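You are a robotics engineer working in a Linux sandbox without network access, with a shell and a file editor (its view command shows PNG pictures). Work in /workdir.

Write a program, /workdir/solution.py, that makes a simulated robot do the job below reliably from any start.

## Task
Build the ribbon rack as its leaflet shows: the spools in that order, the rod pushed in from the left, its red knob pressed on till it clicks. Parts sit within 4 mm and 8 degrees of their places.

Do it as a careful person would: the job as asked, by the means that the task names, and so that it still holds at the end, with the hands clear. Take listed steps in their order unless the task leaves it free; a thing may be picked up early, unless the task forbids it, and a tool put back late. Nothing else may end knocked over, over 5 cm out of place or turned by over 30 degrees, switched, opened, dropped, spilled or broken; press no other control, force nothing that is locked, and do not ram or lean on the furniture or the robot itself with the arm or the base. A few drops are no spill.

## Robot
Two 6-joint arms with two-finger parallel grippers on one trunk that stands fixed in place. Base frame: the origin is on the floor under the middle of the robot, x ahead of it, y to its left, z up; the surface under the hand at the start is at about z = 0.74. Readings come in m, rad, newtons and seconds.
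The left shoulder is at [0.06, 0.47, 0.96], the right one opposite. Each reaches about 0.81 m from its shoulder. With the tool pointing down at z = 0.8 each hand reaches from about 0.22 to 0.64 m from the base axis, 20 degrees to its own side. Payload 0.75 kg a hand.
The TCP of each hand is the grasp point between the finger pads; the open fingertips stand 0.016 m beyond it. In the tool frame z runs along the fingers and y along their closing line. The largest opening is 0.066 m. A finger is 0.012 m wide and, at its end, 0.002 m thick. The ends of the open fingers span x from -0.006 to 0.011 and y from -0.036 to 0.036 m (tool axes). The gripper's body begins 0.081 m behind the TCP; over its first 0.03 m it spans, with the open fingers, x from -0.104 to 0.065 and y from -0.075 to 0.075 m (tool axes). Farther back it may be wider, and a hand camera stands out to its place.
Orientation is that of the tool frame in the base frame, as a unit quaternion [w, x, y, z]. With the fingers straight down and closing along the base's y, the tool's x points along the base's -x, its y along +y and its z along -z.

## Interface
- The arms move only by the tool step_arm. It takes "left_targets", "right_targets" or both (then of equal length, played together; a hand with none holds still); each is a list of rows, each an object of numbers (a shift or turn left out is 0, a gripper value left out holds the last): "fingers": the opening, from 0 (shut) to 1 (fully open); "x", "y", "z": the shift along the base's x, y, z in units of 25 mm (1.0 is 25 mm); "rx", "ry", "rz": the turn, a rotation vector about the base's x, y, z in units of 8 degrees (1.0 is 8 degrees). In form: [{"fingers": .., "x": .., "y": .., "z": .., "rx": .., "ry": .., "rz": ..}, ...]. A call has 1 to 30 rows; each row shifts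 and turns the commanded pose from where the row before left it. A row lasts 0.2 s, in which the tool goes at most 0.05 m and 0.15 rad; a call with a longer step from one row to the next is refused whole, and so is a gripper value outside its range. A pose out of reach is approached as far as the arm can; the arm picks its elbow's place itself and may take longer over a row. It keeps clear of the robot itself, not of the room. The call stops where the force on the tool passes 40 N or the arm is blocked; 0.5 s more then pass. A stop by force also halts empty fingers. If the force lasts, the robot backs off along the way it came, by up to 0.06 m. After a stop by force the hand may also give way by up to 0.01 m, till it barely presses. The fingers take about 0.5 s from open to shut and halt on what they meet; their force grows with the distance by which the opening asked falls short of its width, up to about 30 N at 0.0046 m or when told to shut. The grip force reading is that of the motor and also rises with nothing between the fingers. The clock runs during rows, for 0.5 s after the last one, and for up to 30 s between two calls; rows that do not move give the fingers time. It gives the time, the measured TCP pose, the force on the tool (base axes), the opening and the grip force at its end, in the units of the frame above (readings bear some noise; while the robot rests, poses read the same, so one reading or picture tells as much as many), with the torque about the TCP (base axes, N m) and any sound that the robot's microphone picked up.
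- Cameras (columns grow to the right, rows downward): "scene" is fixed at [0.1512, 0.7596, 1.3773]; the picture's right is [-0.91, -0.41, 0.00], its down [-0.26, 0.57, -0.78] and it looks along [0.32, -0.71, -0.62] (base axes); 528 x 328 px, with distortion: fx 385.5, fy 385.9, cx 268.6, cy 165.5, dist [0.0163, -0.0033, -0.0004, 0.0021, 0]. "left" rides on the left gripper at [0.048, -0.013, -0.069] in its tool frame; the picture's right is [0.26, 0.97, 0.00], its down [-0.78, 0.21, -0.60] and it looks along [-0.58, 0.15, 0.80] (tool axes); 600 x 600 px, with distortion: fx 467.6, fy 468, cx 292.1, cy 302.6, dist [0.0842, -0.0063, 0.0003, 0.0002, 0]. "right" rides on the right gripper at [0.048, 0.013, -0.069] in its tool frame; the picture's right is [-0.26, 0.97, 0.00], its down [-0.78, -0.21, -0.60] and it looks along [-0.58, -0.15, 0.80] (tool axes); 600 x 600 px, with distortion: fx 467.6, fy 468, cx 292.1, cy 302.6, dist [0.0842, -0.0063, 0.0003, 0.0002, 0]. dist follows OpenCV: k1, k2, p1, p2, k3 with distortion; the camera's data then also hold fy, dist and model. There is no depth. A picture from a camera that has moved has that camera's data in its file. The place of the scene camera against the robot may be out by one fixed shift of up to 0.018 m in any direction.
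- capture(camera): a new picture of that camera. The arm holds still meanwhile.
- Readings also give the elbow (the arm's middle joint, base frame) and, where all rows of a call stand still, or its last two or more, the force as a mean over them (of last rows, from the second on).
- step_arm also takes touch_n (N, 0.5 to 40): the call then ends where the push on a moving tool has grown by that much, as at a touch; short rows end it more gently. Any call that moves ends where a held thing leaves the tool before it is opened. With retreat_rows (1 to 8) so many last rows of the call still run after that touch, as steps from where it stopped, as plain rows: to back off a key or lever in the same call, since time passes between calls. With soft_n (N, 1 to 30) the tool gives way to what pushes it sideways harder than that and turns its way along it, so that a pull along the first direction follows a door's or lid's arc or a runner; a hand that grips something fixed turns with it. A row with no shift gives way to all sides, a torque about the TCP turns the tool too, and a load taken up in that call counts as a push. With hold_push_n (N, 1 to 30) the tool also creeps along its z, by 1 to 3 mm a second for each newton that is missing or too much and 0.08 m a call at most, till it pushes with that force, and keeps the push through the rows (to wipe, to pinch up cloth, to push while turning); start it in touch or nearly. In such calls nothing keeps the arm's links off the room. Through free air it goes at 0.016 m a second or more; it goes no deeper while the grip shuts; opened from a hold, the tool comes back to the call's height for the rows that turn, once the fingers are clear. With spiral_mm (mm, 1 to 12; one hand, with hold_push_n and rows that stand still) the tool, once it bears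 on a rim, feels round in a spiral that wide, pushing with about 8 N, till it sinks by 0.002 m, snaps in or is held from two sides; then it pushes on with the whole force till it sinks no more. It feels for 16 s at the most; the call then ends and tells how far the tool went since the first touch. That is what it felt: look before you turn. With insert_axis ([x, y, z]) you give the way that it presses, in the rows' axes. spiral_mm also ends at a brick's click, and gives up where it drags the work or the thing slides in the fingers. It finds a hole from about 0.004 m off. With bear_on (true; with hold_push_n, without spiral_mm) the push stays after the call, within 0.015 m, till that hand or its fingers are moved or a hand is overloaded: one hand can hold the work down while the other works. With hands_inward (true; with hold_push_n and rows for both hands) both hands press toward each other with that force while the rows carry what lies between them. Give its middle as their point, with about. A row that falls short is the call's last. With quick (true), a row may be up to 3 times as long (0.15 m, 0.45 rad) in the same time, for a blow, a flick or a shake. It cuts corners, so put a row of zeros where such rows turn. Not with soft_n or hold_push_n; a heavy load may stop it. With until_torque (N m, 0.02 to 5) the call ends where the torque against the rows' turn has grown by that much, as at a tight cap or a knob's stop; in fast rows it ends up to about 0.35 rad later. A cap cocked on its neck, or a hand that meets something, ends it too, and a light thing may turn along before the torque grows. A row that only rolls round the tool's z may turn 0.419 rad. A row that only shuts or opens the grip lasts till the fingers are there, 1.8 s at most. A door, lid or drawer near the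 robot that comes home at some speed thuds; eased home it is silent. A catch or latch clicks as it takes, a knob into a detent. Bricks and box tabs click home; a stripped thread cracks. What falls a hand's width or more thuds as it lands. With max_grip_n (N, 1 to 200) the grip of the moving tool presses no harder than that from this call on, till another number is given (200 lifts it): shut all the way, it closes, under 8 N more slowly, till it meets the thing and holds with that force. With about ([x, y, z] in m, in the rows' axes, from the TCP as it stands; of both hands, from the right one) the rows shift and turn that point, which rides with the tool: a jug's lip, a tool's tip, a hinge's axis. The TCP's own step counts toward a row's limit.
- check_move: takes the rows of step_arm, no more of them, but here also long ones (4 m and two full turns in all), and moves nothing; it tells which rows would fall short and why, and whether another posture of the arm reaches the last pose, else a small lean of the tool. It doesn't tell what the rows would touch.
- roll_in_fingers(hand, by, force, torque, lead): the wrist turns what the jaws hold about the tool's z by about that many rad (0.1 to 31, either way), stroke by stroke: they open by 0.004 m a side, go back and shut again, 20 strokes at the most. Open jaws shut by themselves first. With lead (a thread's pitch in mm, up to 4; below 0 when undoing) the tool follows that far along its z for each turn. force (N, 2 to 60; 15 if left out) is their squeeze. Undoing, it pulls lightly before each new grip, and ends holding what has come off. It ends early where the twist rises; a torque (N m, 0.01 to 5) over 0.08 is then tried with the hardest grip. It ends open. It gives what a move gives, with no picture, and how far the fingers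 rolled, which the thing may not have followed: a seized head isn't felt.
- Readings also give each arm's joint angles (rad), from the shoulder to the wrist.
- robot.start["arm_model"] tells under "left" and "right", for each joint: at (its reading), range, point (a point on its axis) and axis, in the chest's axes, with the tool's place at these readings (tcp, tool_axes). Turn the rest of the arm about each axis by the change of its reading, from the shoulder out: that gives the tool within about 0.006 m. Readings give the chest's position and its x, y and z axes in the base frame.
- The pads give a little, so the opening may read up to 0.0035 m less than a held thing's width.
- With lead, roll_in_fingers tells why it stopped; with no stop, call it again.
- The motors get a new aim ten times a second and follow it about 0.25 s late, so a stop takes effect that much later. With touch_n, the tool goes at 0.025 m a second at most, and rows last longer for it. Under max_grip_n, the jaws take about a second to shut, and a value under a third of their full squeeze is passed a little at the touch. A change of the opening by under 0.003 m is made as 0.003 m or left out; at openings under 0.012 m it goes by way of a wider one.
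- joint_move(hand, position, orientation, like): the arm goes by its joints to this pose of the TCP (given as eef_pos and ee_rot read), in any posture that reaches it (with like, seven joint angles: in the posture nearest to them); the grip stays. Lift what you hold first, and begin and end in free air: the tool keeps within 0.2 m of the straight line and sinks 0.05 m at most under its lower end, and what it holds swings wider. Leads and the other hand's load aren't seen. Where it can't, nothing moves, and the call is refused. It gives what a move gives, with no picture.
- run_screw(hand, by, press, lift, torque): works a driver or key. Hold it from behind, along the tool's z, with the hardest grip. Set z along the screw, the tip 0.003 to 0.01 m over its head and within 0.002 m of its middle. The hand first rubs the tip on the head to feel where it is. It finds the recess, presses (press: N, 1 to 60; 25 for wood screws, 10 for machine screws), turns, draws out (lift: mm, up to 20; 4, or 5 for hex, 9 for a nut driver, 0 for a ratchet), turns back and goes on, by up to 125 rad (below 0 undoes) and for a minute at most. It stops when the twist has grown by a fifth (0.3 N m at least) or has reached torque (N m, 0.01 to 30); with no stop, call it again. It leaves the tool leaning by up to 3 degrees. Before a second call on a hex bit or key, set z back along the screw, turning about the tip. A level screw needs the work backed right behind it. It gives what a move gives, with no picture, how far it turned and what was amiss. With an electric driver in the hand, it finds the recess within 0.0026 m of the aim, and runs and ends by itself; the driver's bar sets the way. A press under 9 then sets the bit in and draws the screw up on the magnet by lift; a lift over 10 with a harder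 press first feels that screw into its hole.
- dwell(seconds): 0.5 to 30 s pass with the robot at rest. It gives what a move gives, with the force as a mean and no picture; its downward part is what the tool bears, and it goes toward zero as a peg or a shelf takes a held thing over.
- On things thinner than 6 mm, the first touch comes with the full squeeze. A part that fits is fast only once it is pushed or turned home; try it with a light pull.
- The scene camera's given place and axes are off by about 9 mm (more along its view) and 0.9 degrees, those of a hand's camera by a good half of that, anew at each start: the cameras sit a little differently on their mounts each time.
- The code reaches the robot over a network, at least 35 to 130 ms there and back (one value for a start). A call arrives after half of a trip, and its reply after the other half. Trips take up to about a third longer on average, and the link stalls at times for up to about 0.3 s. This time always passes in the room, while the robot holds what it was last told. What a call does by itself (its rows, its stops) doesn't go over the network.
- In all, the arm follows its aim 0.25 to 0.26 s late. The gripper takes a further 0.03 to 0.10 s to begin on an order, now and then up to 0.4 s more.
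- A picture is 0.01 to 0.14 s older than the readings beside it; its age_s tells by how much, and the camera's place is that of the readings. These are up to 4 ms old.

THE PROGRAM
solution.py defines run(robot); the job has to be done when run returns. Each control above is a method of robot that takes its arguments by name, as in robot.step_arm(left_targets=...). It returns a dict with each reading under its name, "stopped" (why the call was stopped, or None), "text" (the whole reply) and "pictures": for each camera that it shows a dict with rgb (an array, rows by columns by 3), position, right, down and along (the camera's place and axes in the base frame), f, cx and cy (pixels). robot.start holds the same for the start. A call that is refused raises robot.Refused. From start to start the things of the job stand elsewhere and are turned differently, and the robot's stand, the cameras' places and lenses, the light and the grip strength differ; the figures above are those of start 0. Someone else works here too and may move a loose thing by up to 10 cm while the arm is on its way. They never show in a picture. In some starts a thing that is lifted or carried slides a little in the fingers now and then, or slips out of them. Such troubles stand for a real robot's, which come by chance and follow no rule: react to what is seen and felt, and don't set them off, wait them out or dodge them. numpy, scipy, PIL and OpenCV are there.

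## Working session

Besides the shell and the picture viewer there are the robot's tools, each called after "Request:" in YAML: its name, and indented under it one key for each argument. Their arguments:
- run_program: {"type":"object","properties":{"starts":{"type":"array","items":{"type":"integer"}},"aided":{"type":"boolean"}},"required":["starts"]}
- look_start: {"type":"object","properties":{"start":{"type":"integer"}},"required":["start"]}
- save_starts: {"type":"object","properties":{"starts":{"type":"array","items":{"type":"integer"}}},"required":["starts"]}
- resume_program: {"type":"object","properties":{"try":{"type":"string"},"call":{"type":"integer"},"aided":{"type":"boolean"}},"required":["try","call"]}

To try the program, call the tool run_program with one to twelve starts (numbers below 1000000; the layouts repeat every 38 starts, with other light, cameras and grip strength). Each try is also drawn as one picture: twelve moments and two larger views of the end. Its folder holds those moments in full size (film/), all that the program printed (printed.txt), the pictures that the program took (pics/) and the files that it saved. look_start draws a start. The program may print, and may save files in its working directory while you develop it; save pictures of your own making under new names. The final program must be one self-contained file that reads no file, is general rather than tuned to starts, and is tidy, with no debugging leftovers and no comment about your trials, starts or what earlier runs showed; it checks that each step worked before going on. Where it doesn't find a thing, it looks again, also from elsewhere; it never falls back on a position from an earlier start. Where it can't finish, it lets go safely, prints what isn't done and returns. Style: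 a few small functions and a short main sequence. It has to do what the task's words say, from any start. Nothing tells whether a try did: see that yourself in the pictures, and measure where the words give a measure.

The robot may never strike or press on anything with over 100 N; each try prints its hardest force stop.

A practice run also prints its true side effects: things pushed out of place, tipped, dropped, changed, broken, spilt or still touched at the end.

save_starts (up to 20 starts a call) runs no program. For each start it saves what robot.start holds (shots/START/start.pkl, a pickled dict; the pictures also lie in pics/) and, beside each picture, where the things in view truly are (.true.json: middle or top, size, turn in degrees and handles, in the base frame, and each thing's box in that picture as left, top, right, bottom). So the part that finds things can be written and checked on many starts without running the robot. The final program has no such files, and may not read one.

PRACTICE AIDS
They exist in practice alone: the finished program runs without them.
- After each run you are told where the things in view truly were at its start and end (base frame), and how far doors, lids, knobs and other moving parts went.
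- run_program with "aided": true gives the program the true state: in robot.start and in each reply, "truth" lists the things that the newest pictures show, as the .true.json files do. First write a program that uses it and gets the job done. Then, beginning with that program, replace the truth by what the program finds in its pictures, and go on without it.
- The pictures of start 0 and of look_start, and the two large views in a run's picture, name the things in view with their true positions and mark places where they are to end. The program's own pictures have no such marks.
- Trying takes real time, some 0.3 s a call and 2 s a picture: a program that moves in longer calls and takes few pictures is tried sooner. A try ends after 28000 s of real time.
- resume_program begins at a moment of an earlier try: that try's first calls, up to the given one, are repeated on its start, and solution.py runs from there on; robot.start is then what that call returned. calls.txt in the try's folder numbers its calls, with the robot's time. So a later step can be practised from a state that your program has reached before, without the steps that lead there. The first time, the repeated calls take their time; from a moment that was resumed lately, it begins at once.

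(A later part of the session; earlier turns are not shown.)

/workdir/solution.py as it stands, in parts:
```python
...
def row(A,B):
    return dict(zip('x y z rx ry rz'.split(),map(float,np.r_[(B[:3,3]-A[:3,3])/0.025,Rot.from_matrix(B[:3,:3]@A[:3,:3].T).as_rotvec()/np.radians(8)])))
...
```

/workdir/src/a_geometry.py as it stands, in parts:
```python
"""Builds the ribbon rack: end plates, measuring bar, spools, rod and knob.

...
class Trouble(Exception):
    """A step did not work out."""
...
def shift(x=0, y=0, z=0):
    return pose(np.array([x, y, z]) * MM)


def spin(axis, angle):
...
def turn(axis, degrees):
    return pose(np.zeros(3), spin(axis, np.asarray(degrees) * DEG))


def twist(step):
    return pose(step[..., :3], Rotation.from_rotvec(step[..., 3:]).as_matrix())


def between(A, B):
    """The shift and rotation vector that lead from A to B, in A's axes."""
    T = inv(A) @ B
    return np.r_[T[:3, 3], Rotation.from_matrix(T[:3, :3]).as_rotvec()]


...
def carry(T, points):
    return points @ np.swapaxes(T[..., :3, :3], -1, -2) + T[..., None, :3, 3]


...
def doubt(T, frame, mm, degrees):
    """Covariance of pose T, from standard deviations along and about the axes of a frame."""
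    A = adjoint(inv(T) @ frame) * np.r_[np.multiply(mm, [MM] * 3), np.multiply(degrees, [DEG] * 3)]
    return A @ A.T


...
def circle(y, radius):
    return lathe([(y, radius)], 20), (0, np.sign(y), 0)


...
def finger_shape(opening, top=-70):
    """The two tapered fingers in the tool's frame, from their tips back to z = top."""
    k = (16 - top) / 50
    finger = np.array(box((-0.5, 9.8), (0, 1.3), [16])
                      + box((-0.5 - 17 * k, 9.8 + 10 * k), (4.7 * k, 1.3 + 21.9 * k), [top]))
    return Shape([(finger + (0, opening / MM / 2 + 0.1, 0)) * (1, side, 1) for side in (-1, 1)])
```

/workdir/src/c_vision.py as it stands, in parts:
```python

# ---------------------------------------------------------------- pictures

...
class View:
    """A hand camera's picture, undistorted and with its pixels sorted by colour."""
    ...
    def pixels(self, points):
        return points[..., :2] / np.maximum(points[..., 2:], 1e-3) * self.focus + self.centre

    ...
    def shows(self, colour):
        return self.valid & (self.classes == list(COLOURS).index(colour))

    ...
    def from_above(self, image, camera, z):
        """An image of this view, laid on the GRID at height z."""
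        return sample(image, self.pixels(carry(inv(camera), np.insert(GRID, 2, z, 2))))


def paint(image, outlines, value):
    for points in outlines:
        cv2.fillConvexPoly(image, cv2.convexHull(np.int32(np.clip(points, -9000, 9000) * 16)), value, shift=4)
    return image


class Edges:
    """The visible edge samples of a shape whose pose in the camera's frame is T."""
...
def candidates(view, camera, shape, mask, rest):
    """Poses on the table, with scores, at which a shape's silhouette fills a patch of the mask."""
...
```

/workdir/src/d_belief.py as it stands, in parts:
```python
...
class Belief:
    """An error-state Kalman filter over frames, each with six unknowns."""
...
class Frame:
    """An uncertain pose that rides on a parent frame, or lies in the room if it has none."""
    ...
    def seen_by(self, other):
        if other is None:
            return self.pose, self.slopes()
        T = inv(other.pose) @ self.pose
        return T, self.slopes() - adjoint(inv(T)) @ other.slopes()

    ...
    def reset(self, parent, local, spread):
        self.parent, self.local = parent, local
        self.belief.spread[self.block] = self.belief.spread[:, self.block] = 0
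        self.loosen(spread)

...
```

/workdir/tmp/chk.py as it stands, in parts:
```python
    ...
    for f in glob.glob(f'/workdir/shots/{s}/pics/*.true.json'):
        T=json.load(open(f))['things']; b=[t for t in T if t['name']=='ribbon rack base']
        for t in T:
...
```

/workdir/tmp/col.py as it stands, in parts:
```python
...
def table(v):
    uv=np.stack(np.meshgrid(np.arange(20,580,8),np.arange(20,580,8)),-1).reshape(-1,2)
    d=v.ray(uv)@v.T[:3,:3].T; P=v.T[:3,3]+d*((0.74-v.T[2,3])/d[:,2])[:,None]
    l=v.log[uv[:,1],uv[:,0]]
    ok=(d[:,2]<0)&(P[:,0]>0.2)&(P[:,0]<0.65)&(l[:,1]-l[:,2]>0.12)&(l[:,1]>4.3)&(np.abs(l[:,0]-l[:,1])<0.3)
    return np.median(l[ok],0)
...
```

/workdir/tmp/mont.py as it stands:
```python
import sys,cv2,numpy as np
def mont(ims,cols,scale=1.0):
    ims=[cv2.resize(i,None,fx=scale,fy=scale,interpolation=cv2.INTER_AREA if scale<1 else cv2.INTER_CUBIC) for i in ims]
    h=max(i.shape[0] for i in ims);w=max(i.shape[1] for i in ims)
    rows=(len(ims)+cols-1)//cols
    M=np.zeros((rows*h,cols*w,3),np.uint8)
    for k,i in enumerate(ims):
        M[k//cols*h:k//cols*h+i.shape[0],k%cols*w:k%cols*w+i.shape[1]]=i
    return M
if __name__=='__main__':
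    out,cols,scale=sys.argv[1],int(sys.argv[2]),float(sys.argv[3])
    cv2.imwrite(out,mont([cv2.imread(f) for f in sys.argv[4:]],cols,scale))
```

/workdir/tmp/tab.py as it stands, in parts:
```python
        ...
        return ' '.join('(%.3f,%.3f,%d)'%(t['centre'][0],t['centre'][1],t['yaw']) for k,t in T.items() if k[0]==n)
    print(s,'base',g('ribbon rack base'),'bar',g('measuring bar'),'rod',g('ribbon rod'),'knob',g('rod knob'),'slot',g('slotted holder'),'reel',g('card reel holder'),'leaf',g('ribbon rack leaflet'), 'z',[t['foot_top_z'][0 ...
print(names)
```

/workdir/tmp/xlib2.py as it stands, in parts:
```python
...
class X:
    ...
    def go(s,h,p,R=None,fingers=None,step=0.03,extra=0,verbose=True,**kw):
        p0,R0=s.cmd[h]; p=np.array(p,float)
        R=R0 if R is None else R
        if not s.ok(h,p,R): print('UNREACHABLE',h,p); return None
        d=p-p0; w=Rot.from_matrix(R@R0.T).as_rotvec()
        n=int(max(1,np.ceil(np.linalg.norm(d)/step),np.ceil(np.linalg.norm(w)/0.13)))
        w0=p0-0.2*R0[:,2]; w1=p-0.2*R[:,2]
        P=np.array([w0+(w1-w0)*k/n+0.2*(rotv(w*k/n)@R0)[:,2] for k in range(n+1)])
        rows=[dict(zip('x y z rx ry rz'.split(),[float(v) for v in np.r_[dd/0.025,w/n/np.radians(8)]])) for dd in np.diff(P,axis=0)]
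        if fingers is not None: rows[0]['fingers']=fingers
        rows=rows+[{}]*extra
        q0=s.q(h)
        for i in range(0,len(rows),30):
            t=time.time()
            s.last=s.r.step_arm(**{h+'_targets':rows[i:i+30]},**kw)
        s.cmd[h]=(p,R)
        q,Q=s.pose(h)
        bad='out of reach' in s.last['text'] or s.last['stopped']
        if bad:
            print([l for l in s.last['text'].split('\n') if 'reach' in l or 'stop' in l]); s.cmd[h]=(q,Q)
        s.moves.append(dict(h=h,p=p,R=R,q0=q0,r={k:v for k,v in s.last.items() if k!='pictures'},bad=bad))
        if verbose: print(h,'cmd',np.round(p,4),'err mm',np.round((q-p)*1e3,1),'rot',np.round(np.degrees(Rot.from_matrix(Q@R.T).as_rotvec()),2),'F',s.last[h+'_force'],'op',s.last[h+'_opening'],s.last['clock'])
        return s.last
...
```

View /workdir/tmp/a.png

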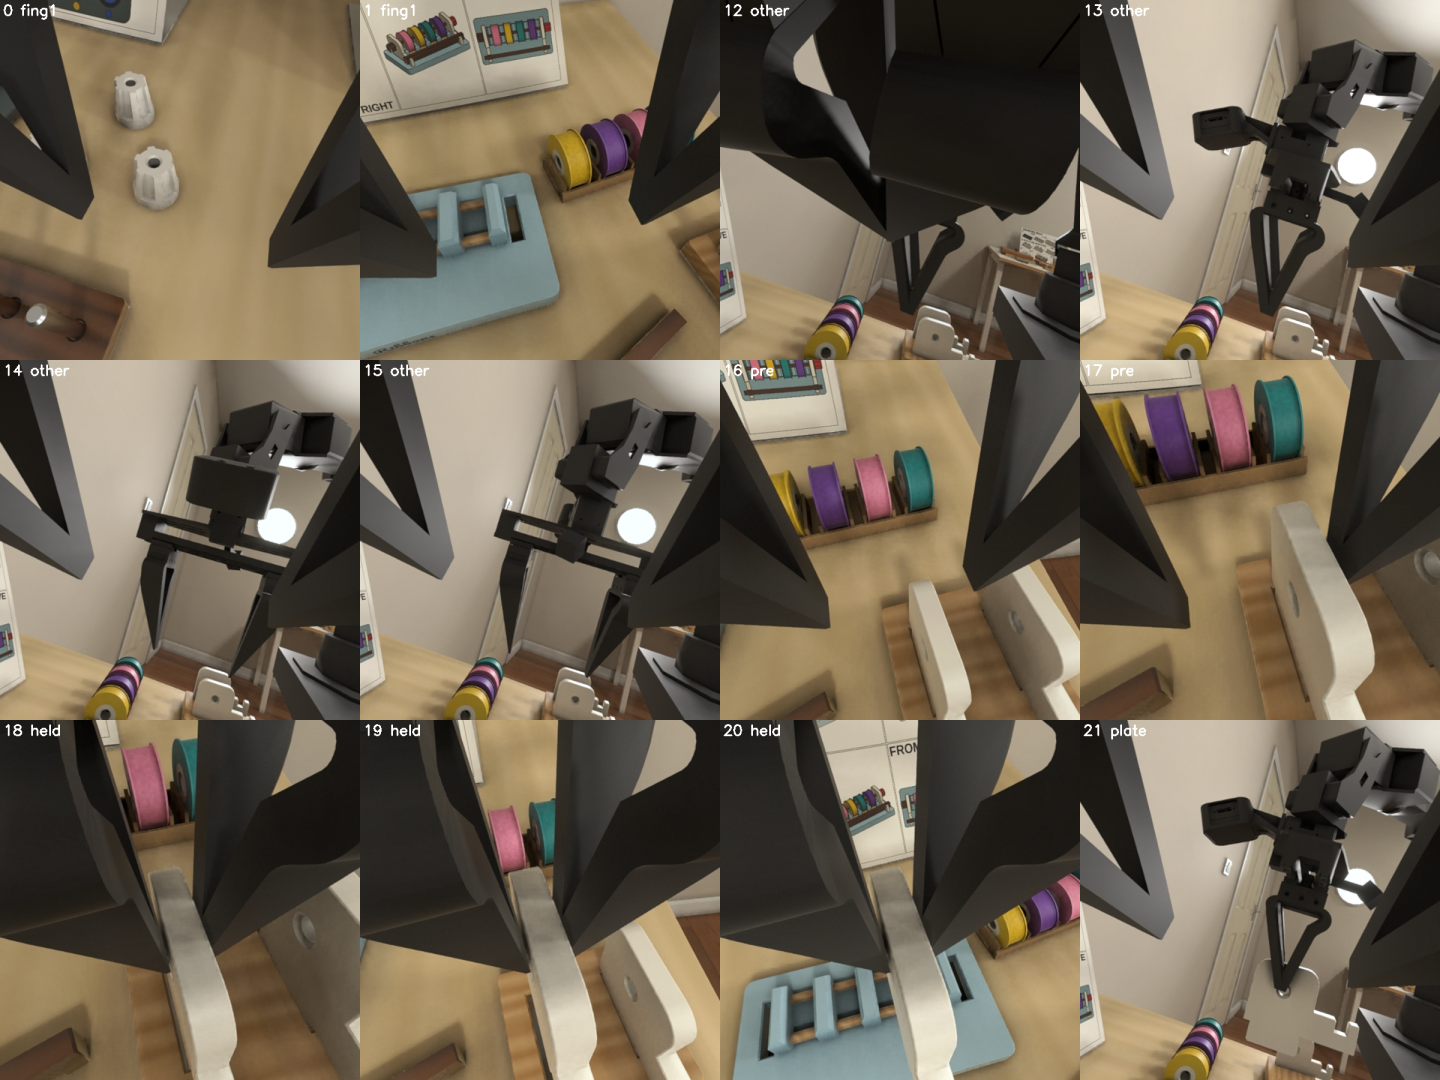

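```bash
cd /workdir; cat > src/e_arm.py <<'E'


# ---------------------------------------------------------------- arms

UPPER_ARM, FOREARM, HAND, BEND = 0.3059, 0.3, 0.1997, 0.1958
SPAN = 0.595             # the farthest that the wrist is sent from the shoulder
WIDEST = 0.066
CLEAR = TABLE + 0.105    # all things on the table are lower than this


def upright(x, y, z, yaw=0, tilt=0):
    """A tool pose with the fingers down; a tilt swings their tips away from the camera."""
    return pose(np.stack(np.broadcast_arrays(x, y, z), -1)) @ turn('z', yaw) @ turn('y', 180 - np.asarray(tilt))


def camera_pose(picture):
    axes = Rotation.from_matrix(np.c_[picture['right'], picture['down'], picture['along']])
    return pose(np.array(picture['position']), axes.as_matrix())


def eased(rows):
    """Shares of the way after each row, starting and ending gently."""
    count = int(np.ceil(rows + min(3, 3 * np.sqrt(rows))))
    middles = np.arange(max(1, count)) + 0.5
    speeds = np.minimum(1, np.minimum(middles, middles[::-1]) / 3)
    return np.cumsum(speeds) / speeds.sum()


class Arm(Frame):
    """The true pose of a hand. Its unknowns are the errors of the joint readings."""

    def __init__(self, robot, belief, side):
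        super().__init__(belief)
        self.robot, self.side, self.sign = robot, side, 1 if side == 'left' else -1
        self.shoulder = np.array([0.06, 0.47 * self.sign, 0.96])
        self.errors, self.sense, self.load, self.parked = np.zeros(6), np.zeros(6), None, False
        self.angles = self.inverse(self.reading(robot.start))
        self.aim, self.opening = self.angles + self.lag(self.angles), robot.start[side + '_opening']
        self.mount = inv(self.forward(self.angles)[0]) @ camera_pose(robot.start['pictures'][side])
        self.camera = Frame(belief, self, self.mount)
        self.loosen(np.diag(np.array([1.5, 1.5, 1.5, 3, 2.5, 2]) * DEG) ** 2)
        self.camera.loosen(doubt(self.mount, self.mount, 4, 0.5))

    def forward(self, angles):
        """The tool's pose at these joint angles, and its slopes in the tool's axes."""
        waist = spin('z', angles[0])
        forearm = waist @ spin('y', angles[1] + angles[2])
        rolled = forearm @ spin('z', angles[3])
        tool = rolled @ spin('y', angles[4]) @ spin('z', angles[5])
        elbow = self.shoulder + UPPER_ARM * (waist @ spin('y', angles[1] + BEND))[:, 2]
        wrist = elbow + FOREARM * forearm[:, 2]
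        tip = wrist + HAND * tool[:, 2]
        axes = np.array([waist[:, 2], waist[:, 1], waist[:, 1], forearm[:, 2], rolled[:, 1], tool[:, 2]])
        levers = tip - [self.shoulder, self.shoulder, elbow, wrist, wrist, wrist]
        return pose(tip, tool), np.c_[np.cross(axes, levers) @ tool, axes @ tool].T

    def wrist(self, T):
        return T[..., :3, 3] - HAND * T[..., :3, 2] - self.shoulder

    def inverse(self, T, span=UPPER_ARM + FOREARM):
        x, y, z = np.moveaxis(self.wrist(T), -1, 0)
        square = np.minimum(x * x + y * y + z * z, span ** 2)
        elbow = np.arccos(np.clip((square - UPPER_ARM ** 2 - FOREARM ** 2) / (2 * UPPER_ARM * FOREARM), -1, 1))
        waist = np.arctan2(y, x)
        upper = np.arctan2(np.hypot(x, y), z) - np.arctan2(FOREARM * np.sin(elbow), UPPER_ARM + FOREARM * np.cos(elbow))
        R = spin('y', -upper - elbow) @ spin('z', -waist) @ T[..., :3, :3]
        return np.stack([waist, upper - BEND, elbow + BEND, np.arctan2(R[..., 1, 2], R[..., 0, 2]),
                         np.arccos(np.clip(R[..., 2, 2], -1, 1)), np.arctan2(R[..., 2, 1], -R[..., 2, 0])], -1)

    def strain(self, T):
        """How awkward tool poses are for this arm; infinite where it cannot take them."""
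        angles, span = np.abs(self.inverse(T) - self.errors), norm(self.wrist(T), axis=-1)
        able = ((span < 0.59) & (span > 0.16) & (angles[..., 3] < 2) & (angles[..., 5] < 2.9)
                & (angles[..., 4] > 0.3) & (angles[..., 4] < 2.1))
        return np.where(able, (np.maximum(0, span - 0.56) / 0.025) ** 2 + (angles[..., 5] / 2.9) ** 6
                        + (np.maximum(0, 0.6 - angles[..., 4]) / 0.25) ** 2, np.inf)

    @property
    def pose(self):
        return self.forward(self.angles + self.errors)[0]

    def slopes(self):
        return self.forward(self.angles + self.errors)[1] @ super().slopes()

    def correct(self, step):
        self.errors += step

    def reading(self, reply):
        rotation = Rotation.from_quat(np.roll(reply[self.side + '_ee_rot'], -1)).as_matrix()
        return pose(np.array(reply[self.side + '_eef_pos']), rotation)

    def note(self, T):
        """Takes in a reading of the tool's pose. The joints' errors drift as the arm moves."""
        angles = self.inverse(T)
        self.loosen(np.eye(6) * 4e-6 * norm(angles - self.angles))
        self.angles = angles

    def look(self):
        picture = self.robot.capture(camera=self.side)['pictures'][self.side]
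        self.note(camera_pose(picture) @ inv(self.mount))
        return View(picture)

    def lag(self, angles):
        """How far the joints stay behind their aim, by sag and by friction against their last movement."""
        lever = norm(self.wrist(self.forward(angles)[0])[:2])
        return (np.array([0, -46 * lever, -7, 0, 0, 0]) + self.sense * (3.4, 21 * lever, 7, 1.7, 2.1, 4.7)) / 1000

    def rows(self, path):
        """The rows that lead the joints through a list of angles, allowing for their lag."""
        rows, turned = [], self.angles.copy()
        for angles in path:
            moves = abs(angles - turned) > 0.0009
            self.sense[moves], turned[moves] = np.sign(angles - turned)[moves], angles[moves]
            before, self.aim = self.forward(self.aim)[0], angles + self.lag(angles)
            after = self.forward(self.aim)[0]
            rotation = Rotation.from_matrix(after[:3, :3] @ before[:3, :3].T).as_rotvec()
            steps = np.r_[(after - before)[:3, 3] / 0.025, rotation / (8 * DEG)]
            rows.append(dict(zip(('x', 'y', 'z', 'rx', 'ry', 'rz'), steps.tolist())))
        return rows

    def send(self, rows, touching=False, **options):
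        for first in range(0, len(rows), 30):
            reply = self.robot.step_arm(**{self.side + '_targets': rows[first:first + 30]}, **options)
            self.note(self.reading(reply))
            self.opening = reply[self.side + '_opening']
            if reply['stopped']:
                break
        if reply['stopped'] or not touching:
            self.aim = self.angles + self.lag(self.angles)
        if reply['stopped']:
            raise Trouble(f'the {self.side} arm stopped: {reply["stopped"]}')
        return reply

    def line(self, T, speed):
        """Joint angles along a straight way to T, at a speed in mm a row."""
        start, step = self.pose, between(self.pose, T)
        shares = eased(max(norm(step[:3]) / (speed * MM), norm(step[3:]) / 0.08))
        return self.inverse(start @ twist(shares[:, None] * step), SPAN) - self.errors

    def curve(self, start, T):
        """Joint angles along the joints' direct way from some angles to T."""
        change = self.inverse(T, SPAN) - self.errors - start
        poses = [self.forward(start + share * change)[0] for share in np.linspace(0, 1, 11)]
        rows = 10 * max(max(norm(step[:3]) / 0.034, norm(step[3:]) / 0.115) for step in map(between, poses, poses[1:]))
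        return start + eased(rows)[:, None] * change

    def glide(self, T, speed=15, touching=False):
        return self.send(self.rows(self.line(T, speed)), touching)

    def settle(self, T, speed=12):
        """Goes straight to T and corrects what the joints' friction leaves over."""
        self.glide(T, speed)
        for _ in range(3):
            error = between(self.pose, T)
            if norm(error[:3]) < 0.8 * MM and norm(error[3:]) < 0.3 * DEG:
                break
            self.glide(T, speed)

    def raised(self, T):
        """T, lifted so that the hand and its load clear all things on the table."""
        points = carry(self.load.local, self.load.kind.shape.corners) if self.load else np.zeros((0, 3))
        lowest = carry(T, np.r_[points, [(0, 0, 0.02)]])[:, 2].min()
        return shift(z=max(0, CLEAR - lowest) / MM) @ T

    def travel(self, T):
        """Goes up, across and down to T."""
        path, above = list(self.line(self.raised(self.pose), 25)), self.raised(T)
        path += list(self.curve(path[-1], above))
        path += list(self.curve(path[-1], T))
        self.parked = False
        self.send(self.rows(path))

    def park(self):
        if not self.parked:
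            self.travel(upright(0.31, 0.46 * self.sign, 0.99))
            self.parked = True

    def grip(self, opening):
        self.send([{'fingers': min(1.0, float(opening / WIDEST))}], touching=True)
E
cat > src/f_bench.py <<'E'


# ---------------------------------------------------------------- the parts on the table

class Part(Frame):
    def __init__(self, belief, name, kind, colour, place=None):
        super().__init__(belief)
        self.name, self.kind, self.colour, self.place = name, kind, colour, place
        self.holder, self.handled = None, False

    def loosen(self, spread):
        """A round part's roll about its own axis is left as it is."""
        keep = np.array([1, 1, 1, 1, self.kind.keeps != (0, 1, 0) and self.kind.keeps != (0, 2, 0), 1])
        super().loosen(spread * keep * keep[:, None])

    def sliding(self, T, mm, degrees):
        """Covariance of the part at T, if it may have slid on the table."""
        return doubt(T, pose(T[:3, 3]), (mm, mm, 0), (0, 0, degrees))

    def resting(self, T, nested):
        return doubt(T, pose(T[:3, 3]), 1.5 if nested else 0.4, 2.5 if nested else 0.3)


class Bench:
    """Both arms, the base and the parts, and the looking that keeps their poses up to date."""

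    def __init__(self, robot):
        self.robot, self.belief = robot, Belief(5 + len(STEPS))
        self.left, self.right = self.arms = [Arm(robot, self.belief, side) for side in ('left', 'right')]
        self.base = Part(self.belief, 'base', BASE, 'blue')
        self.parts = [Part(self.belief, *step) for step in STEPS]
        self.bare = np.zeros(GRID.shape[:2], bool)

    def known(self, but=None):
        return [part for part in [self.base] + self.parts if part.local is not None and part is not but]

    def obstacles(self, but=None):
        holders = [(part.kind.nest, part.holder) for part in self.parts if part.holder is not None]
        return [(part.kind.shape, part.pose) for part in self.known(but)] + holders

    def fit(self, arm, view, shape, colour, guess, slopes, spread=0, screens=()):
        """Fits a shape that is expected at a pose in the camera's frame; also gives the filter's update."""
        prior = slopes @ self.belief.spread @ slopes.T + spread + doubt(guess, guess, 0.2, 0.15)
        fit = Fit(view, shape, colour, guess, prior, [(other, inv(arm.camera.pose) @ T) for other, T in screens])
        step = between(guess, fit.pose)
        if step @ inv(prior) @ step > 60:
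            fit.match = 0
        return fit, lambda: self.belief.update(slopes, prior, step, fit.spread)

    def fit_fingers(self, arm, view):
        fit, update = self.fit(arm, view, finger_shape(arm.opening, -34), 'black', *arm.seen_by(arm.camera))
        if fit.match > 0.3:
            update()

    def observe(self, arm, view, part, least=0.55):
        """Refines a part's pose from a view. Tells whether the view bears it out."""
        screens = self.obstacles(part) + [(finger_shape(arm.opening), arm.pose)]
        fit, update = self.fit(arm, view, part.kind.shape, part.colour, *part.seen_by(arm.camera), screens=screens)
        if fit.match > least:
            update()
            if part.kind.nest and not part.handled:
                part.holder = part.pose
        return fit.match > least

    def discover(self, arm, view, part):
        """Looks for a part anywhere in a view."""
        camera, kind, mask = arm.camera.pose, part.kind, view.mask(part.colour)
        for other in self.known(part):
            if other.colour == part.colour:
                outlines = [view.pixels(carry(inv(camera) @ other.pose, solid)) for solid in other.kind.shape.solids]
                mask[cv2.dilate(paint(np.zeros_like(mask), outlines, 1), np.ones((7, 7))) > 0] = 0
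        nested = bool(kind.nest) and not part.handled
        rests = [shift(z=4) @ kind.rests[0]] if nested else kind.rests[:None if part.handled else 1]
        found = [c for rest in rests for c in candidates(view, camera, kind.shape, mask, rest)]
        for score, T in sorted(found, key=lambda c: -c[0])[:4]:
            if score > 0.8 and T[0, 3] < 0.66:
                part.reset(None, T, part.sliding(T, 60, 30) + part.resting(T, nested))
                part.holder = T if nested else part.holder
                if self.observe(arm, view, part, 0.65):
                    return True
        part.local = None
        return False

    def scan(self, arm, view):
        """Refines what is known, looks for what is not, and notes where the table is bare."""
        for part in sorted([self.base] + self.parts, key=lambda part: (part is not self.base, part.kind is not ROD)):
            if part.local is None:
                self.discover(arm, view, part)
            else:
                self.observe(arm, view, part, 0.65)
        self.note_bare(arm, view)

    def note_bare(self, arm, view):
        self.bare |= view.from_above(view.shows('table'), arm.camera.pose, TABLE) > 0.9

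    def use(self, arm):
        """Makes room for an arm to work."""
        for other in self.arms:
            if other is not arm:
                other.park()

    def peer(self, arm, point, distance, yaw=0):
        """A view of a point from as steeply above, and as nearly along a heading, as the arm allows."""
        yaws, tilts = np.meshgrid(np.arange(-90, 91, 15), np.arange(-20, 31, 5))
        poses = upright(0, 0, 0, yaws, tilts)
        poses[..., :3, 3] = point - carry(poses @ arm.camera.local, np.array([(0, -0.08, 1)]) * distance)[..., 0, :]
        cost = arm.strain(poses) + ((yaws - yaw) / 25) ** 2 + ((tilts + 15) / 20) ** 2
        cost[(poses[..., 2, 3] < CLEAR + 0.02) | (poses[..., 0, 3] < 0.21)] = np.inf
        if cost.min() == np.inf:
            return None
        self.use(arm)
        if arm.opening < WIDEST - 0.002:
            arm.grip(WIDEST)
        arm.travel(poses.reshape(-1, 4, 4)[cost.argmin()])
        return arm.look()
E
cat > tmp/dev.py <<'E'


# ================================================================ development harness
import pickle, time, os
np.set_printoptions(precision=2, suppress=True, linewidth=220)
_LOG = []
_STATE = dict(n=0, clock=0, truth=[], t0=time.time())


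class _Robot:
    def __init__(s, r):
        s.r, s.start, s.Refused = r, r.start, r.Refused
        _LOG.append(('start', {}, s.strip(r.start)))

    def strip(s, reply):
        out = {k: v for k, v in reply.items() if k != 'pictures'}
        out['pictures'] = {c: {**p, 'rgb': cv2.imencode('.png', p['rgb'])[1]} for c, p in reply.get('pictures', {}).items() if c != 'scene'}
        return out

    def __getattr__(s, name):
        def call(**kw):
            reply = getattr(s.r, name)(**kw)
            _LOG.append((name, kw, s.strip(reply)))
            _STATE['clock'] = reply.get('clock', _STATE['clock'])
            if reply.get('truth') is not None and name == 'capture':
                _STATE['truth'] = reply['truth']
            if reply.get('stopped') or 'out of reach' in reply['text'] or 'heard' in reply['text'] or 'sound' in reply['text']:
                print('   !!', len(_LOG) - 1, name, reply.get('stopped'), [l for l in reply['text'].split('\n') if not l.startswith(('left', 'right', 'chest', 'clock'))])
            return reply
        return call


_CENTRE = {id(BASE): ((0, 0, 22), 'ribbon rack base'), id(PLATE): ((-18.5, 0, -12), 'end plate'), id(BAR): ((0, 0, 0), 'measuring bar'),
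           id(SPOOL): ((0, 0, 0), 'ribbon spool'), id(ROD): ((0, -96, 0), 'ribbon rod'), id(KNOB): ((0, 0, 0), 'rod knob')}


def _err(part):
    if part.local is None:
        return ''
    c, name = _CENTRE[id(part.kind)]
    p = carry(part.pose, np.array([c]) * MM)[0]
    ts = [t for t in _STATE['truth'] if t['name'] == name]
    y = part.pose[:3, 1]
    out = 'at %s yaw %.1f' % ((p * 1e3).round(1), np.degrees(np.arctan2(y[1], y[0])))
    if ts:
        t = min(ts, key=lambda t: norm(t['centre'] - p))
        out += ' ERR %s (yaw %s tilt %s)' % (((p - t['centre']) * 1e3).round(1), t['yaw'], t['tilt'])
    return out


def _draw(view):
    if not hasattr(view, 'im'):
        view.im = np.clip(view.rgb[..., ::-1] * (215 / np.percentile(view.rgb, 97)), 0, 255).astype(np.uint8).copy()
    return view.im


_view_init = View.__init__
_VIEWS = []


def _view(self, picture):
    _view_init(self, picture)
    self.n = len(_LOG) - 1
    self.tag = ''
    _flush()
    _VIEWS.append(self)


def _flush():
    while _VIEWS:
        v = _VIEWS.pop()
        im = _draw(v)[::-1, ::-1].copy()
        cv2.putText(im, f'{v.n} {v.tag}', (4, 18), 0, 0.55, (255, 255, 255), 1)
        cv2.imwrite(f'ov_{_STATE["n"]:03d}.jpg', im, [cv2.IMWRITE_JPEG_QUALITY, 88])
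        _STATE['n'] += 1


View.__init__ = _view
_fit_init = Fit.__init__
_LAST = {}


def _fit(self, view, shape, colour, guess, spread, screens=()):
    t = time.time()
    _fit_init(self, view, shape, colour, guess, spread, screens)
    _LAST.update(fit=self, guess=guess, dt=time.time() - t)
    if self.share:
        e = Edges(view, shape, self.pose, screens)
        col = (0, 255, 0) if self.match > 0.65 else (0, 255, 255) if self.match > 0.4 else (0, 0, 255)
        for u in e.pixels:
            cv2.circle(_draw(view), tuple(np.round(u * 8).astype(int)), 5, col, -1, cv2.LINE_AA, 3)
    if colour == 'black':
        print('   fingers match %.2f' % self.match, between(guess, self.pose) * ([1e3] * 3 + [57.3] * 3))


Fit.__init__ = _fit
_observe = Bench.observe


def _obs(self, arm, view, part, *a, **k):
    ok = _observe(self, arm, view, part, *a, **k)
    f = _LAST['fit']
    if f.share:
        view.tag += f'{part.name.split()[0]}:{f.match:.2f} '
        print('   ov%d #%d %s %-16s %s m %.2f sh %.2f step %s %s' % (_STATE['n'], view.n, arm.side[0], part.name, 'ok' if ok else 'NO', f.match, f.share,
              (between(_LAST['guess'], f.pose) * ([1e3] * 3 + [57.3] * 3)).round(1), _err(part)))
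    return ok


Bench.observe = _obs
_run = run


def run(robot):
    try:
        _run(_Robot(robot))
    finally:
        _flush()
        pickle.dump(_LOG, open('log.pkl', 'wb'))
        print('calls', len(_LOG), 'clock', _STATE['clock'], 'real', round(time.time() - _STATE['t0']), 'cpu', round(time.process_time()))
E
cat > tmp/main_survey.py <<'E'


def survey(bench):
    for arm in bench.arms:
        view = View(bench.robot.start['pictures'][arm.side])
        bench.fit_fingers(arm, view)
        if bench.base.local is None:
            bench.discover(arm, view, bench.base)
        else:
            bench.observe(arm, view, bench.base)
    for arm in bench.arms:
        for x, y, distance, yaw in [(0.40, 0.05, 0.34, 0), (0.40, 0.28, 0.34, 0)]:
            view = bench.peer(arm, np.array([x, y * arm.sign, TABLE]), distance, yaw * arm.sign)
            if view: bench.scan(arm, view)
        for yaw in (-10, -70):
            view = bench.peer(arm, bench.base.pose[:3, 3], 0.26, yaw * arm.sign)
            if view: bench.scan(arm, view)


def run(robot):
    bench = Bench(robot)
    survey(bench)
    for part in bench.known():
        print(part.name, _err(part))
    print('missing', [p.name for p in bench.parts if p.local is None])
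    for arm in bench.arms:
        print(arm.errors / DEG, between(arm.mount, arm.camera.local) * ([1e3] * 3 + [57.3] * 3))
    cv2.imwrite('bare.png', np.uint8(bench.bare[::-1, ::-1]) * 255)
E
cat > mk.sh <<'E'
#!/bin/bash
# usage: mk.sh [extra main]  -> dev build
cd /workdir; cat src/*.py $1 tmp/dev.py > solution.py; python3 -m py_compile solution.py && wc -l solution.py
E
chmod +x mk.sh; ./mk.sh tmp/main_survey.py
cat > tmp/replay.py <<'E'
"""replay.py RUN [solution]: runs the program on the recorded replies, in /workdir/tmp/rp"""
import sys,pickle,cv2,os,glob,importlib.util,numpy as np
class Refused(Exception): pass
class End(BaseException): pass
def dec(r):
    r=dict(r); r['pictures']={c:{**p,'rgb':cv2.imdecode(p['rgb'],1)} for c,p in r.get('pictures',{}).items()}; return r
class R:
    Refused=Refused
    def __init__(s,L): s.L=L; s.i=0; s.start=dec(L[0][2])
    def __getattr__(s,name):
        def call(**kw):
            if name=='capture':
                j=s.i+1
                while j<len(s.L) and s.L[j][0]!='capture': j+=1
                if j>=len(s.L): raise End()
                if s.L[j][1]!=kw: print('CAMERA MISMATCH at',j); raise End()
                s.i=j; return dec(s.L[j][2])
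            if s.i+1>=len(s.L): raise End()
            if s.L[s.i+1][0]=='capture':
                j=s.i
                while s.L[j][0]=='capture': j-=1
                return dec(s.L[j][2])
            s.i+=1; return dec(s.L[s.i][2])
        return call
def load(path='/workdir/solution.py'):
    spec=importlib.util.spec_from_file_location('sol',path); m=importlib.util.module_from_spec(spec); spec.loader.exec_module(m); return m
if __name__=='__main__':
    L=pickle.load(open(sys.argv[1]+'/log.pkl','rb'))
    m=load(*map(os.path.abspath,sys.argv[2:3]))
    os.makedirs('/workdir/tmp/rp',exist_ok=True); os.chdir('/workdir/tmp/rp')
    for f in glob.glob('ov_*'): os.remove(f)
    try: m.run(R(L))
    except End: print('end of log')
E
cat > tmp/ov.py <<'E'
import sys,cv2,glob
sys.path.insert(0,'/workdir/tmp')
from mont import mont
idx=eval(sys.argv[2]); cols=int(sys.argv[3]) if len(sys.argv)>3 else 4; sc=float(sys.argv[4]) if len(sys.argv)>4 else 0.65
ims=[cv2.imread(f'{sys.argv[1]}/ov_{i:03d}.jpg') for i in idx]
cv2.imwrite('/workdir/tmp/a.png',mont([i for i in ims if i is not None],cols,sc))
E
cat > tmp/t1.py <<'E'
import sys,pickle,os,time,json,glob
from replay import *
m=load(); os.makedirs('rp',exist_ok=True); os.chdir('rp')
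for s in map(int,sys.argv[1:]):
    class Rb: start=pickle.load(open(f'/workdir/shots/{s}/start.pkl','rb'))
    b=m.Bench(Rb)
    m._STATE['truth']=sum([json.load(open(f))['things'] for f in glob.glob(f'/workdir/shots/{s}/pics/*.true.json')],[])
    for arm in b.arms:
        t=time.time()
        v=m.View(Rb.start['pictures'][arm.side]); b.fit_fingers(arm,v); b.scan(arm,v); print(time.time()-t)
    print(s,'missing',[p.name for p in b.parts if p.local is None])
m._flush()
E
cd tmp; python3 t1.py 0 3 12 9; python3 ov.py rp "range(8)"
```

```text
974 solution.py
   fingers match 1.00 [ 3.41 -2.23 -5.47  0.14  0.3  -0.16]
   ov0 #-1 l base             ok m 1.00 sh 0.85 step [-0.9  0.3  1.9 -1.4 -0.3 -2.3] at [486.3  89.7 762. ] yaw 87.7 ERR [-6.7 -5.3 -0. ] (yaw -90.0 tilt 0)
   ov0 #-1 l rod              ok m 0.76 sh 0.92 step [ 0.8  0.4  0.3 -0.   0.1 -0.7] at [365.3  45.1 747.7] yaw 109.3 ERR [  63.3 -265.9   -0.3] (yaw 82.0 tilt 92)
   ov0 #-1 l left end plate   NO m 0.30 sh 0.80 step [  5.3 -14.3  -0.1   0.9  -1.3  -2.6] at [637.7 189.6 779. ] yaw 165.0 ERR [322.7 346.6   0. ] (yaw -60.0 tilt 0)
   ov0 #-1 l right end plate  NO m 0.30 sh 0.80 step [  5.3 -14.3  -0.1   0.9  -1.3  -2.6] at [637.7 189.6 779. ] yaw 165.0 ERR [322.7 346.6   0. ] (yaw -60.0 tilt 0)
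   ov0 #-1 l knob             ok m 0.94 sh 1.00 step [-1.5 -1.3  0.2  0.   0.  -2.7] at [451.7 235.6 751. ] yaw 102.3 ERR [-0.3 -4.4  0. ] (yaw 175.0 tilt 90)
3.331486463546753
   fingers match 1.00 [ 7.52  2.6  -8.54 -0.13 -0.02 -0.02]
   ov1 #-1 r left end plate   NO m 0.28 sh 0.76 step [ 6.6  5.4 -0.2 -1.5  5.2  1.4] at [ 527.5 -283.5  779. ] yaw 180.0 ERR [188.5 -85.5   0. ] (yaw -60.0 tilt 0)
   ov1 #-1 r left end plate   NO m 0.41 sh 0.81 step [-7.8  3.5 -1.4 -2.5  5.7  0.2] at [ 527.5 -268.5  779. ] yaw 180.0 ERR [188.5 -70.5   0. ] (yaw -60.0 tilt 0)
   ov1 #-1 r left end plate   NO m 0.04 sh 0.78 step [18.5  2.4 -5.9 -0.4 -1.7 10.1] at [ 567.9 -247.7  779. ] yaw -75.0 ERR [228.9 -49.7   0. ] (yaw -60.0 tilt 0)
   ov1 #-1 r right end plate  NO m 0.28 sh 0.76 step [ 6.6  5.4 -0.2 -1.5  5.2  1.4] at [ 527.5 -283.5  779. ] yaw 180.0 ERR [188.5 -85.5   0. ] (yaw -60.0 tilt 0)
   ov1 #-1 r right end plate  NO m 0.41 sh 0.81 step [-7.8  3.5 -1.4 -2.5  5.7  0.2] at [ 527.5 -268.5  779. ] yaw 180.0 ERR [188.5 -70.5   0. ] (yaw -60.0 tilt 0)
   ov1 #-1 r right end plate  NO m 0.04 sh 0.78 step [18.5  2.4 -5.9 -0.4 -1.7 10.1] at [ 567.9 -247.7  779. ] yaw -75.0 ERR [228.9 -49.7   0. ] (yaw -60.0 tilt 0)
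   ov1 #-1 r measuring bar    NO m 0.48 sh 0.79 step [  2.6 -14.5   0.4  -0.3   0.4  -0.8] at [ 425. -255.  749.] yaw -175.0 ERR [  55. -305.    0.] (yaw 111.0 tilt 0)
   ov1 #-1 r measuring bar    NO m 0.36 sh 0.65 step [ 0.4  0.   0.   0.  -0.  -0.2] at [ 520. -320.  749.] yaw 95.0 ERR [ 150. -370.    0.] (yaw 111.0 tilt 0)
   ov1 #-1 r pink spool       ok m 0.85 sh 0.84 step [-0.2 -2.6  2.8 -0.9 -0.5  0.9] at [ 444.2 -159.6  770.5] yaw 90.9 ERR [-3.8  8.4 -0.5] (yaw 177.0 tilt 90)
   ov1 #-1 r yellow spool     ok m 1.00 sh 0.25 step [ 0.7 -1.8 -0.2 -0.   0.  -3. ] at [443.1 -88.9 770.5] yaw 87.0 ERR [-8.9  7.1 -0.5] (yaw 177.0 tilt 90)
   ov1 #-1 r teal spool       ok m 0.66 sh 0.74 step [-0.3 -1.  -0.1 -0.3 -0.   2.5] at [ 444.6 -195.4  770.5] yaw 92.5 ERR [-1.4  8.6 -0.5] (yaw 177.0 tilt 90)
   ov1 #-1 r purple spool     ok m 0.96 sh 0.83 step [ 0.6  1.9  0.9 -1.6 -0.1  0.1] at [ 442.6 -121.1  770.7] yaw 90.0 ERR [-7.4 10.9 -0.3] (yaw 177.0 tilt 90)
2.533905506134033
0 missing ['left end plate', 'right end plate', 'measuring bar']
   fingers match 0.89 [-9.81  2.2   6.05  0.15  0.13  0.12]
   ov2 #-1 l base             ok m 1.00 sh 0.62 step [-0.5  2.  -0.6  1.1 -0.7 -0.7] at [489.4  -8.7 762. ] yaw 89.3 ERR [-3.6 -3.7  0. ] (yaw -90.0 tilt 0)
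   ov2 #-1 l rod              ok m 0.97 sh 0.98 step [ 1.7  1.2  0.9  0.2  0.1 -1. ] at [332.3 169.4 747.7] yaw 84.1 ERR [-0.7 -2.6 -0.3] (yaw 86.0 tilt 92)
   ov2 #-1 l left end plate   NO m 0.27 sh 0.67 step [ -2.7   0.6  -0.   -1.3   0.1 -15.9] at [628.2 -29.  779. ] yaw 30.0 ERR [207.2 128.    0. ] (yaw -118.0 tilt 0)
   ov2 #-1 l left end plate   NO m 0.32 sh 0.97 step [ 37.3 -25.3   0.3   1.7   0.6  -2.2] at [598.3 196.  779. ] yaw 30.0 ERR [177.3 353.    0. ] (yaw -118.0 tilt 0)
   ov2 #-1 l left end plate   NO m 0.29 sh 0.68 step [-10.6   0.6   0.1  -2.3  -0.2 -18.6] at [630.8 -36.5 779. ] yaw 30.0 ERR [209.8 120.5   0. ] (yaw -118.0 tilt 0)
   ov2 #-1 l right end plate  NO m 0.27 sh 0.67 step [ -2.7   0.6  -0.   -1.3   0.1 -15.9] at [628.2 -29.  779. ] yaw 30.0 ERR [207.2 128.    0. ] (yaw -118.0 tilt 0)
   ov2 #-1 l right end plate  NO m 0.32 sh 0.97 step [ 37.3 -25.3   0.3   1.7   0.6  -2.2] at [598.3 196.  779. ] yaw 30.0 ERR [177.3 353.    0. ] (yaw -118.0 tilt 0)
   ov2 #-1 l right end plate  NO m 0.29 sh 0.68 step [-10.6   0.6   0.1  -2.3  -0.2 -18.6] at [630.8 -36.5 779. ] yaw 30.0 ERR [209.8 120.5   0. ] (yaw -118.0 tilt 0)
   ov2 #-1 l knob             ok m 0.97 sh 1.00 step [ 0.2  1.2 -0.  -0.  -0.  19.9] at [396.1 174.9 751. ] yaw -160.2 ERR [-0.9 -4.1 -0. ] (yaw -178.0 tilt 90)
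3.284269332885742
   fingers match 0.88 [-1.97  4.22  3.29  0.14  0.37 -0.13]
   ov3 #-1 r base             ok m 0.87 sh 0.19 step [12.  -1.4  1.3 -0.8 -1.7  1.1] at [491.   -8.4 762. ] yaw 89.6 ERR [-2.  -3.4 -0. ] (yaw -90.0 tilt 0)
   ov3 #-1 r left end plate   ok m 0.99 sh 0.82 step [ 1.2  1.1 -0.8 -1.1 -0.7  1.4] at [ 394.5 -201.3  778.7] yaw 61.3 ERR [-3.5 -1.3 -0.3] (yaw -118.0 tilt 0)
   ov3 #-1 r right end plate  ok m 0.99 sh 0.82 step [-0.1  2.4 -0.6 -0.3 -0.4  1.7] at [ 417.  -159.4  778.7] yaw 61.7 ERR [-4.  -2.4 -0.3] (yaw -118.0 tilt 0)
   ov3 #-1 r measuring bar    NO m 0.47 sh 0.92 step [ 2.6  1.4  0.  -0.   0.  -0.7] at [ 410. -360.  749.] yaw 180.0 ERR [ 121. -286.    0.] (yaw -91.0 tilt 0)
   ov3 #-1 r measuring bar    NO m 0.47 sh 0.92 step [ 2.6 41.1 -0.1  0.  -0.  -0.8] at [ 450. -360.  749.] yaw 180.0 ERR [ 161. -286.    0.] (yaw -91.0 tilt 0)
   ov3 #-1 r pink spool       ok m 0.65 sh 0.76 step [-0.3 -0.8  0.4  0.9  0.1 11.6] at [ 542.6 -251.8  770.6] yaw -93.5 ERR [-4.4 -3.8 -0.4] (yaw 178.0 tilt 90)
   ov3 #-1 r yellow spool     ok m 0.93 sh 0.76 step [ 0.6 -2.  -0.1  0.1  0.  -4.4] at [ 545.7 -179.4  770.5] yaw 85.6 ERR [-4.3 -3.4 -0.5] (yaw 178.0 tilt 90)
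   ov3 #-1 r teal spool       ok m 0.84 sh 0.77 step [ 0.7 -2.4  0.8  0.6  0.1 11. ] at [ 540.  -287.3  770.7] yaw -94.1 ERR [-6.  -3.3 -0.3] (yaw 178.0 tilt 90)
   ov3 #-1 r purple spool     ok m 0.93 sh 0.78 step [ 0.5 -0.7  0.3 -0.2 -0.  -2.8] at [ 542.9 -215.6  770.6] yaw 87.2 ERR [-6.1 -3.6 -0.4] (yaw 178.0 tilt 90)
2.403779983520508
3 missing ['measuring bar']
   fingers match 0.98 [-0.03  1.13 -5.38 -0.18  0.02  0.22]
   ov4 #-1 l base             ok m 1.00 sh 0.50 step [-0.4  1.3  5.4 -2.1  2.8  4.4] at [473.   76.4 762. ] yaw -95.3 ERR [-20.  -18.6  -0. ] (yaw -90.0 tilt 0)
   ov4 #-1 l rod              ok m 0.93 sh 0.72 step [-1.6  4.3 -1.4 -0.1 -0.1  0.2] at [313.1 307.2 747.6] yaw 95.2 ERR [ 1.1 -2.8 -0.4] (yaw 102.0 tilt 92)
   ov4 #-1 l left end plate   NO m 0.25 sh 0.81 step [ 0.2 -0.8 -0.1  0.9 -1.2 -4.1] at [645.2 297.1 779. ] yaw 165.0 ERR [336.2 400.1   0. ] (yaw -87.0 tilt 0)
   ov4 #-1 l left end plate   NO m 0.32 sh 0.80 step [ 3.4 -9.3  0.2  0.7 -1.4 -2.8] at [630.  286.5 779. ] yaw 180.0 ERR [321.  389.5   0. ] (yaw -87.0 tilt 0)
   ov4 #-1 l right end plate  NO m 0.26 sh 0.80 step [ 13.8 -26.6   1.    1.1  -2.1   4.8] at [645.2 297.1 779. ] yaw 165.0 ERR [336.2 400.1   0. ] (yaw -87.0 tilt 0)
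   ov4 #-1 l right end plate  NO m 0.32 sh 0.80 step [ 3.4 -9.3  0.2  0.7 -1.4 -2.8] at [630.  286.5 779. ] yaw 180.0 ERR [321.  389.5   0. ] (yaw -87.0 tilt 0)
   ov4 #-1 l knob             ok m 1.00 sh 1.00 step [-0.7  0.9  0.1 -0.   0.   5.1] at [504.6 250.8 751. ] yaw 95.0 ERR [ -4.4 -20.2   0. ] (yaw 171.0 tilt 90)
2.587575912475586
   fingers match 0.96 [ 5.53 -5.16 -1.14 -0.05  0.14  0.16]
   ov5 #-1 r base             ok m 1.00 sh 0.05 step [-14.9  -2.4   1.1   0.6   1.8   2.5] at [477.7  83.3 762. ] yaw -93.7 ERR [-15.3 -11.7   0. ] (yaw -90.0 tilt 0)
   ov5 #-1 r left end plate   NO m 0.23 sh 0.91 step [21.7  4.7  4.2 -0.5  0.2  0.6] at [ 526.  -247.5  779. ] yaw -90.0 ERR [214.  -96.5   0. ] (yaw -87.0 tilt 0)
   ov5 #-1 r left end plate   NO m 0.06 sh 0.77 step [ 7.  -5.4 -1.1  0.  -0.3  1.1] at [ 515.4 -262.7  779. ] yaw -75.0 ERR [ 203.4 -111.7    0. ] (yaw -87.0 tilt 0)
   ov5 #-1 r left end plate   NO m 0.10 sh 0.83 step [-6.3  3.9 -0.4 -1.4  1.1  4.9] at [ 531.5 -247.5  779. ] yaw 90.0 ERR [219.5 -96.5   0. ] (yaw -87.0 tilt 0)
   ov5 #-1 r right end plate  NO m 0.12 sh 0.81 step [ 1.2 26.  -4.2  0.6 -1.4 24.8] at [ 526.  -247.5  779. ] yaw -90.0 ERR [214.  -96.5   0. ] (yaw -87.0 tilt 0)
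   ov5 #-1 r right end plate  NO m 0.05 sh 0.75 step [ 7.6 -6.5  0.8 -0.1  0.2  1.1] at [ 515.4 -262.7  779. ] yaw -75.0 ERR [ 203.4 -111.7    0. ] (yaw -87.0 tilt 0)
   ov5 #-1 r right end plate  NO m 0.10 sh 0.83 step [-6.3  3.9 -0.4 -1.4  1.1  4.9] at [ 531.5 -247.5  779. ] yaw 90.0 ERR [219.5 -96.5   0. ] (yaw -87.0 tilt 0)
   ov5 #-1 r measuring bar    NO m 0.54 sh 0.79 step [ 1.9 22.3 -8.1  0.8  2.5  0.1] at [ 407.5 -262.5  749. ] yaw 180.0 ERR [ 108.5 -334.5    0. ] (yaw -86.0 tilt 0)
   ov5 #-1 r pink spool       ok m 0.67 sh 0.87 step [5.1 2.1 5.1 1.8 0.3 5.3] at [ 459.9 -163.8  770.6] yaw -99.9 ERR [-27.1  -3.8  -0.4] (yaw 170.0 tilt 90)
   ov5 #-1 r teal spool       NO m 0.65 sh 0.98 step [ 0.5 -0.3  1.6  1.   0.1  3.6] at [ 452.5 -197.5  770.5] yaw -105.0 ERR [-27.5  -2.5  -0.5] (yaw 170.0 tilt 90)
   ov5 #-1 r teal spool       ok m 0.69 sh 0.76 step [-5.6  0.9  0.9  1.1  0.   3.6] at [ 453.3 -196.3  770.6] yaw -101.4 ERR [-26.7  -1.3  -0.4] (yaw 170.0 tilt 90)
   ov5 #-1 r purple spool     ok m 0.80 sh 0.78 step [  1.1   1.1   0.2  -0.5  -0.  -10.1] at [ 466.3 -128.7  770.5] yaw 79.9 ERR [-26.7  -4.7  -0.5] (yaw 170.0 tilt 90)
2.0859744548797607
12 missing ['left end plate', 'right end plate', 'measuring bar', 'yellow spool']
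   fingers match 1.00 [ 3.37  0.17 -9.83 -0.19  0.22  0.25]
   ov6 #-1 l base             ok m 1.00 sh 0.55 step [-1.8 -1.5  4.8 -3.1  0.3 -0.9] at [492.4 157.6 762. ] yaw 93.8 ERR [-0.6 12.6 -0. ] (yaw -90.0 tilt 0)
   ov6 #-1 l rod              ok m 0.97 sh 1.00 step [ 4.  -1.2  0.4  0.1 -0.  -2.3] at [336.2 327.7 747.6] yaw 92.8 ERR [-11.8   1.7  -0.4] (yaw 90.0 tilt 92)
   ov6 #-1 l left end plate   NO m 0.36 sh 0.78 step [-0.4  1.6  0.  -0.6  1.  -0.4] at [639.8 184.6 779. ] yaw -165.0 ERR [228.8 258.6   0. ] (yaw -126.0 tilt 0)
   ov6 #-1 l right end plate  NO m 0.36 sh 0.78 step [-0.4  1.6  0.  -0.6  1.  -0.4] at [639.8 184.6 779. ] yaw -165.0 ERR [228.8 258.6   0. ] (yaw -126.0 tilt 0)
   ov6 #-1 l knob             ok m 0.79 sh 1.00 step [-0.  -1.1 -0.1 -0.1  0.   9.1] at [382.2 160.6 751. ] yaw -95.9 ERR [-0.8  4.6  0. ] (yaw 152.0 tilt 90)
2.6446616649627686
   fingers match 1.00 [  5.97  -0.61 -10.    -0.07  -0.01  -0.05]
   ov7 #-1 r left end plate   ok m 0.99 sh 0.66 step [-3.1 -2.5  2.2  2.   3.3 -5.3] at [402.7 -71.6 779.5] yaw 55.2 ERR [-8.3  2.4  0.5] (yaw -126.0 tilt 0)
   ov7 #-1 r right end plate  ok m 0.99 sh 0.82 step [-0.6 -2.5 -0.8  0.2  1.8 -5. ] at [ 378.5 -114.3  779.2] yaw 55.1 ERR [-3.5 -1.3  0.2] (yaw -126.0 tilt 0)
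   ov7 #-1 r pink spool       ok m 0.93 sh 0.76 step [ -2.1  -1.7   1.8  -0.3  -0.5 -11.4] at [ 531.8 -118.1  770.8] yaw 78.5 ERR [-10.2   3.9  -0.2] (yaw 167.0 tilt 90)
   ov7 #-1 r yellow spool     ok m 0.90 sh 0.57 step [ -2.8   1.9   0.    0.1   0.  -11.1] at [547.1 -48.  770.5] yaw 78.9 ERR [-10.9   3.   -0.5] (yaw 167.0 tilt 90)
   ov7 #-1 r teal spool       ok m 0.90 sh 0.70 step [ 0.9  0.5  0.1 -1.2  0.   2.4] at [ 523.5 -153.7  770.5] yaw -102.5 ERR [-10.5   3.3  -0.5] (yaw 167.0 tilt 90)
   ov7 #-1 r purple spool     ok m 0.93 sh 0.75 step [1.5 2.2 0.8 0.8 0.2 3.7] at [537.  -83.9 770.7] yaw -101.4 ERR [-13.    3.1  -0.3] (yaw 167.0 tilt 90)
2.252840995788574
9 missing ['measuring bar']
```

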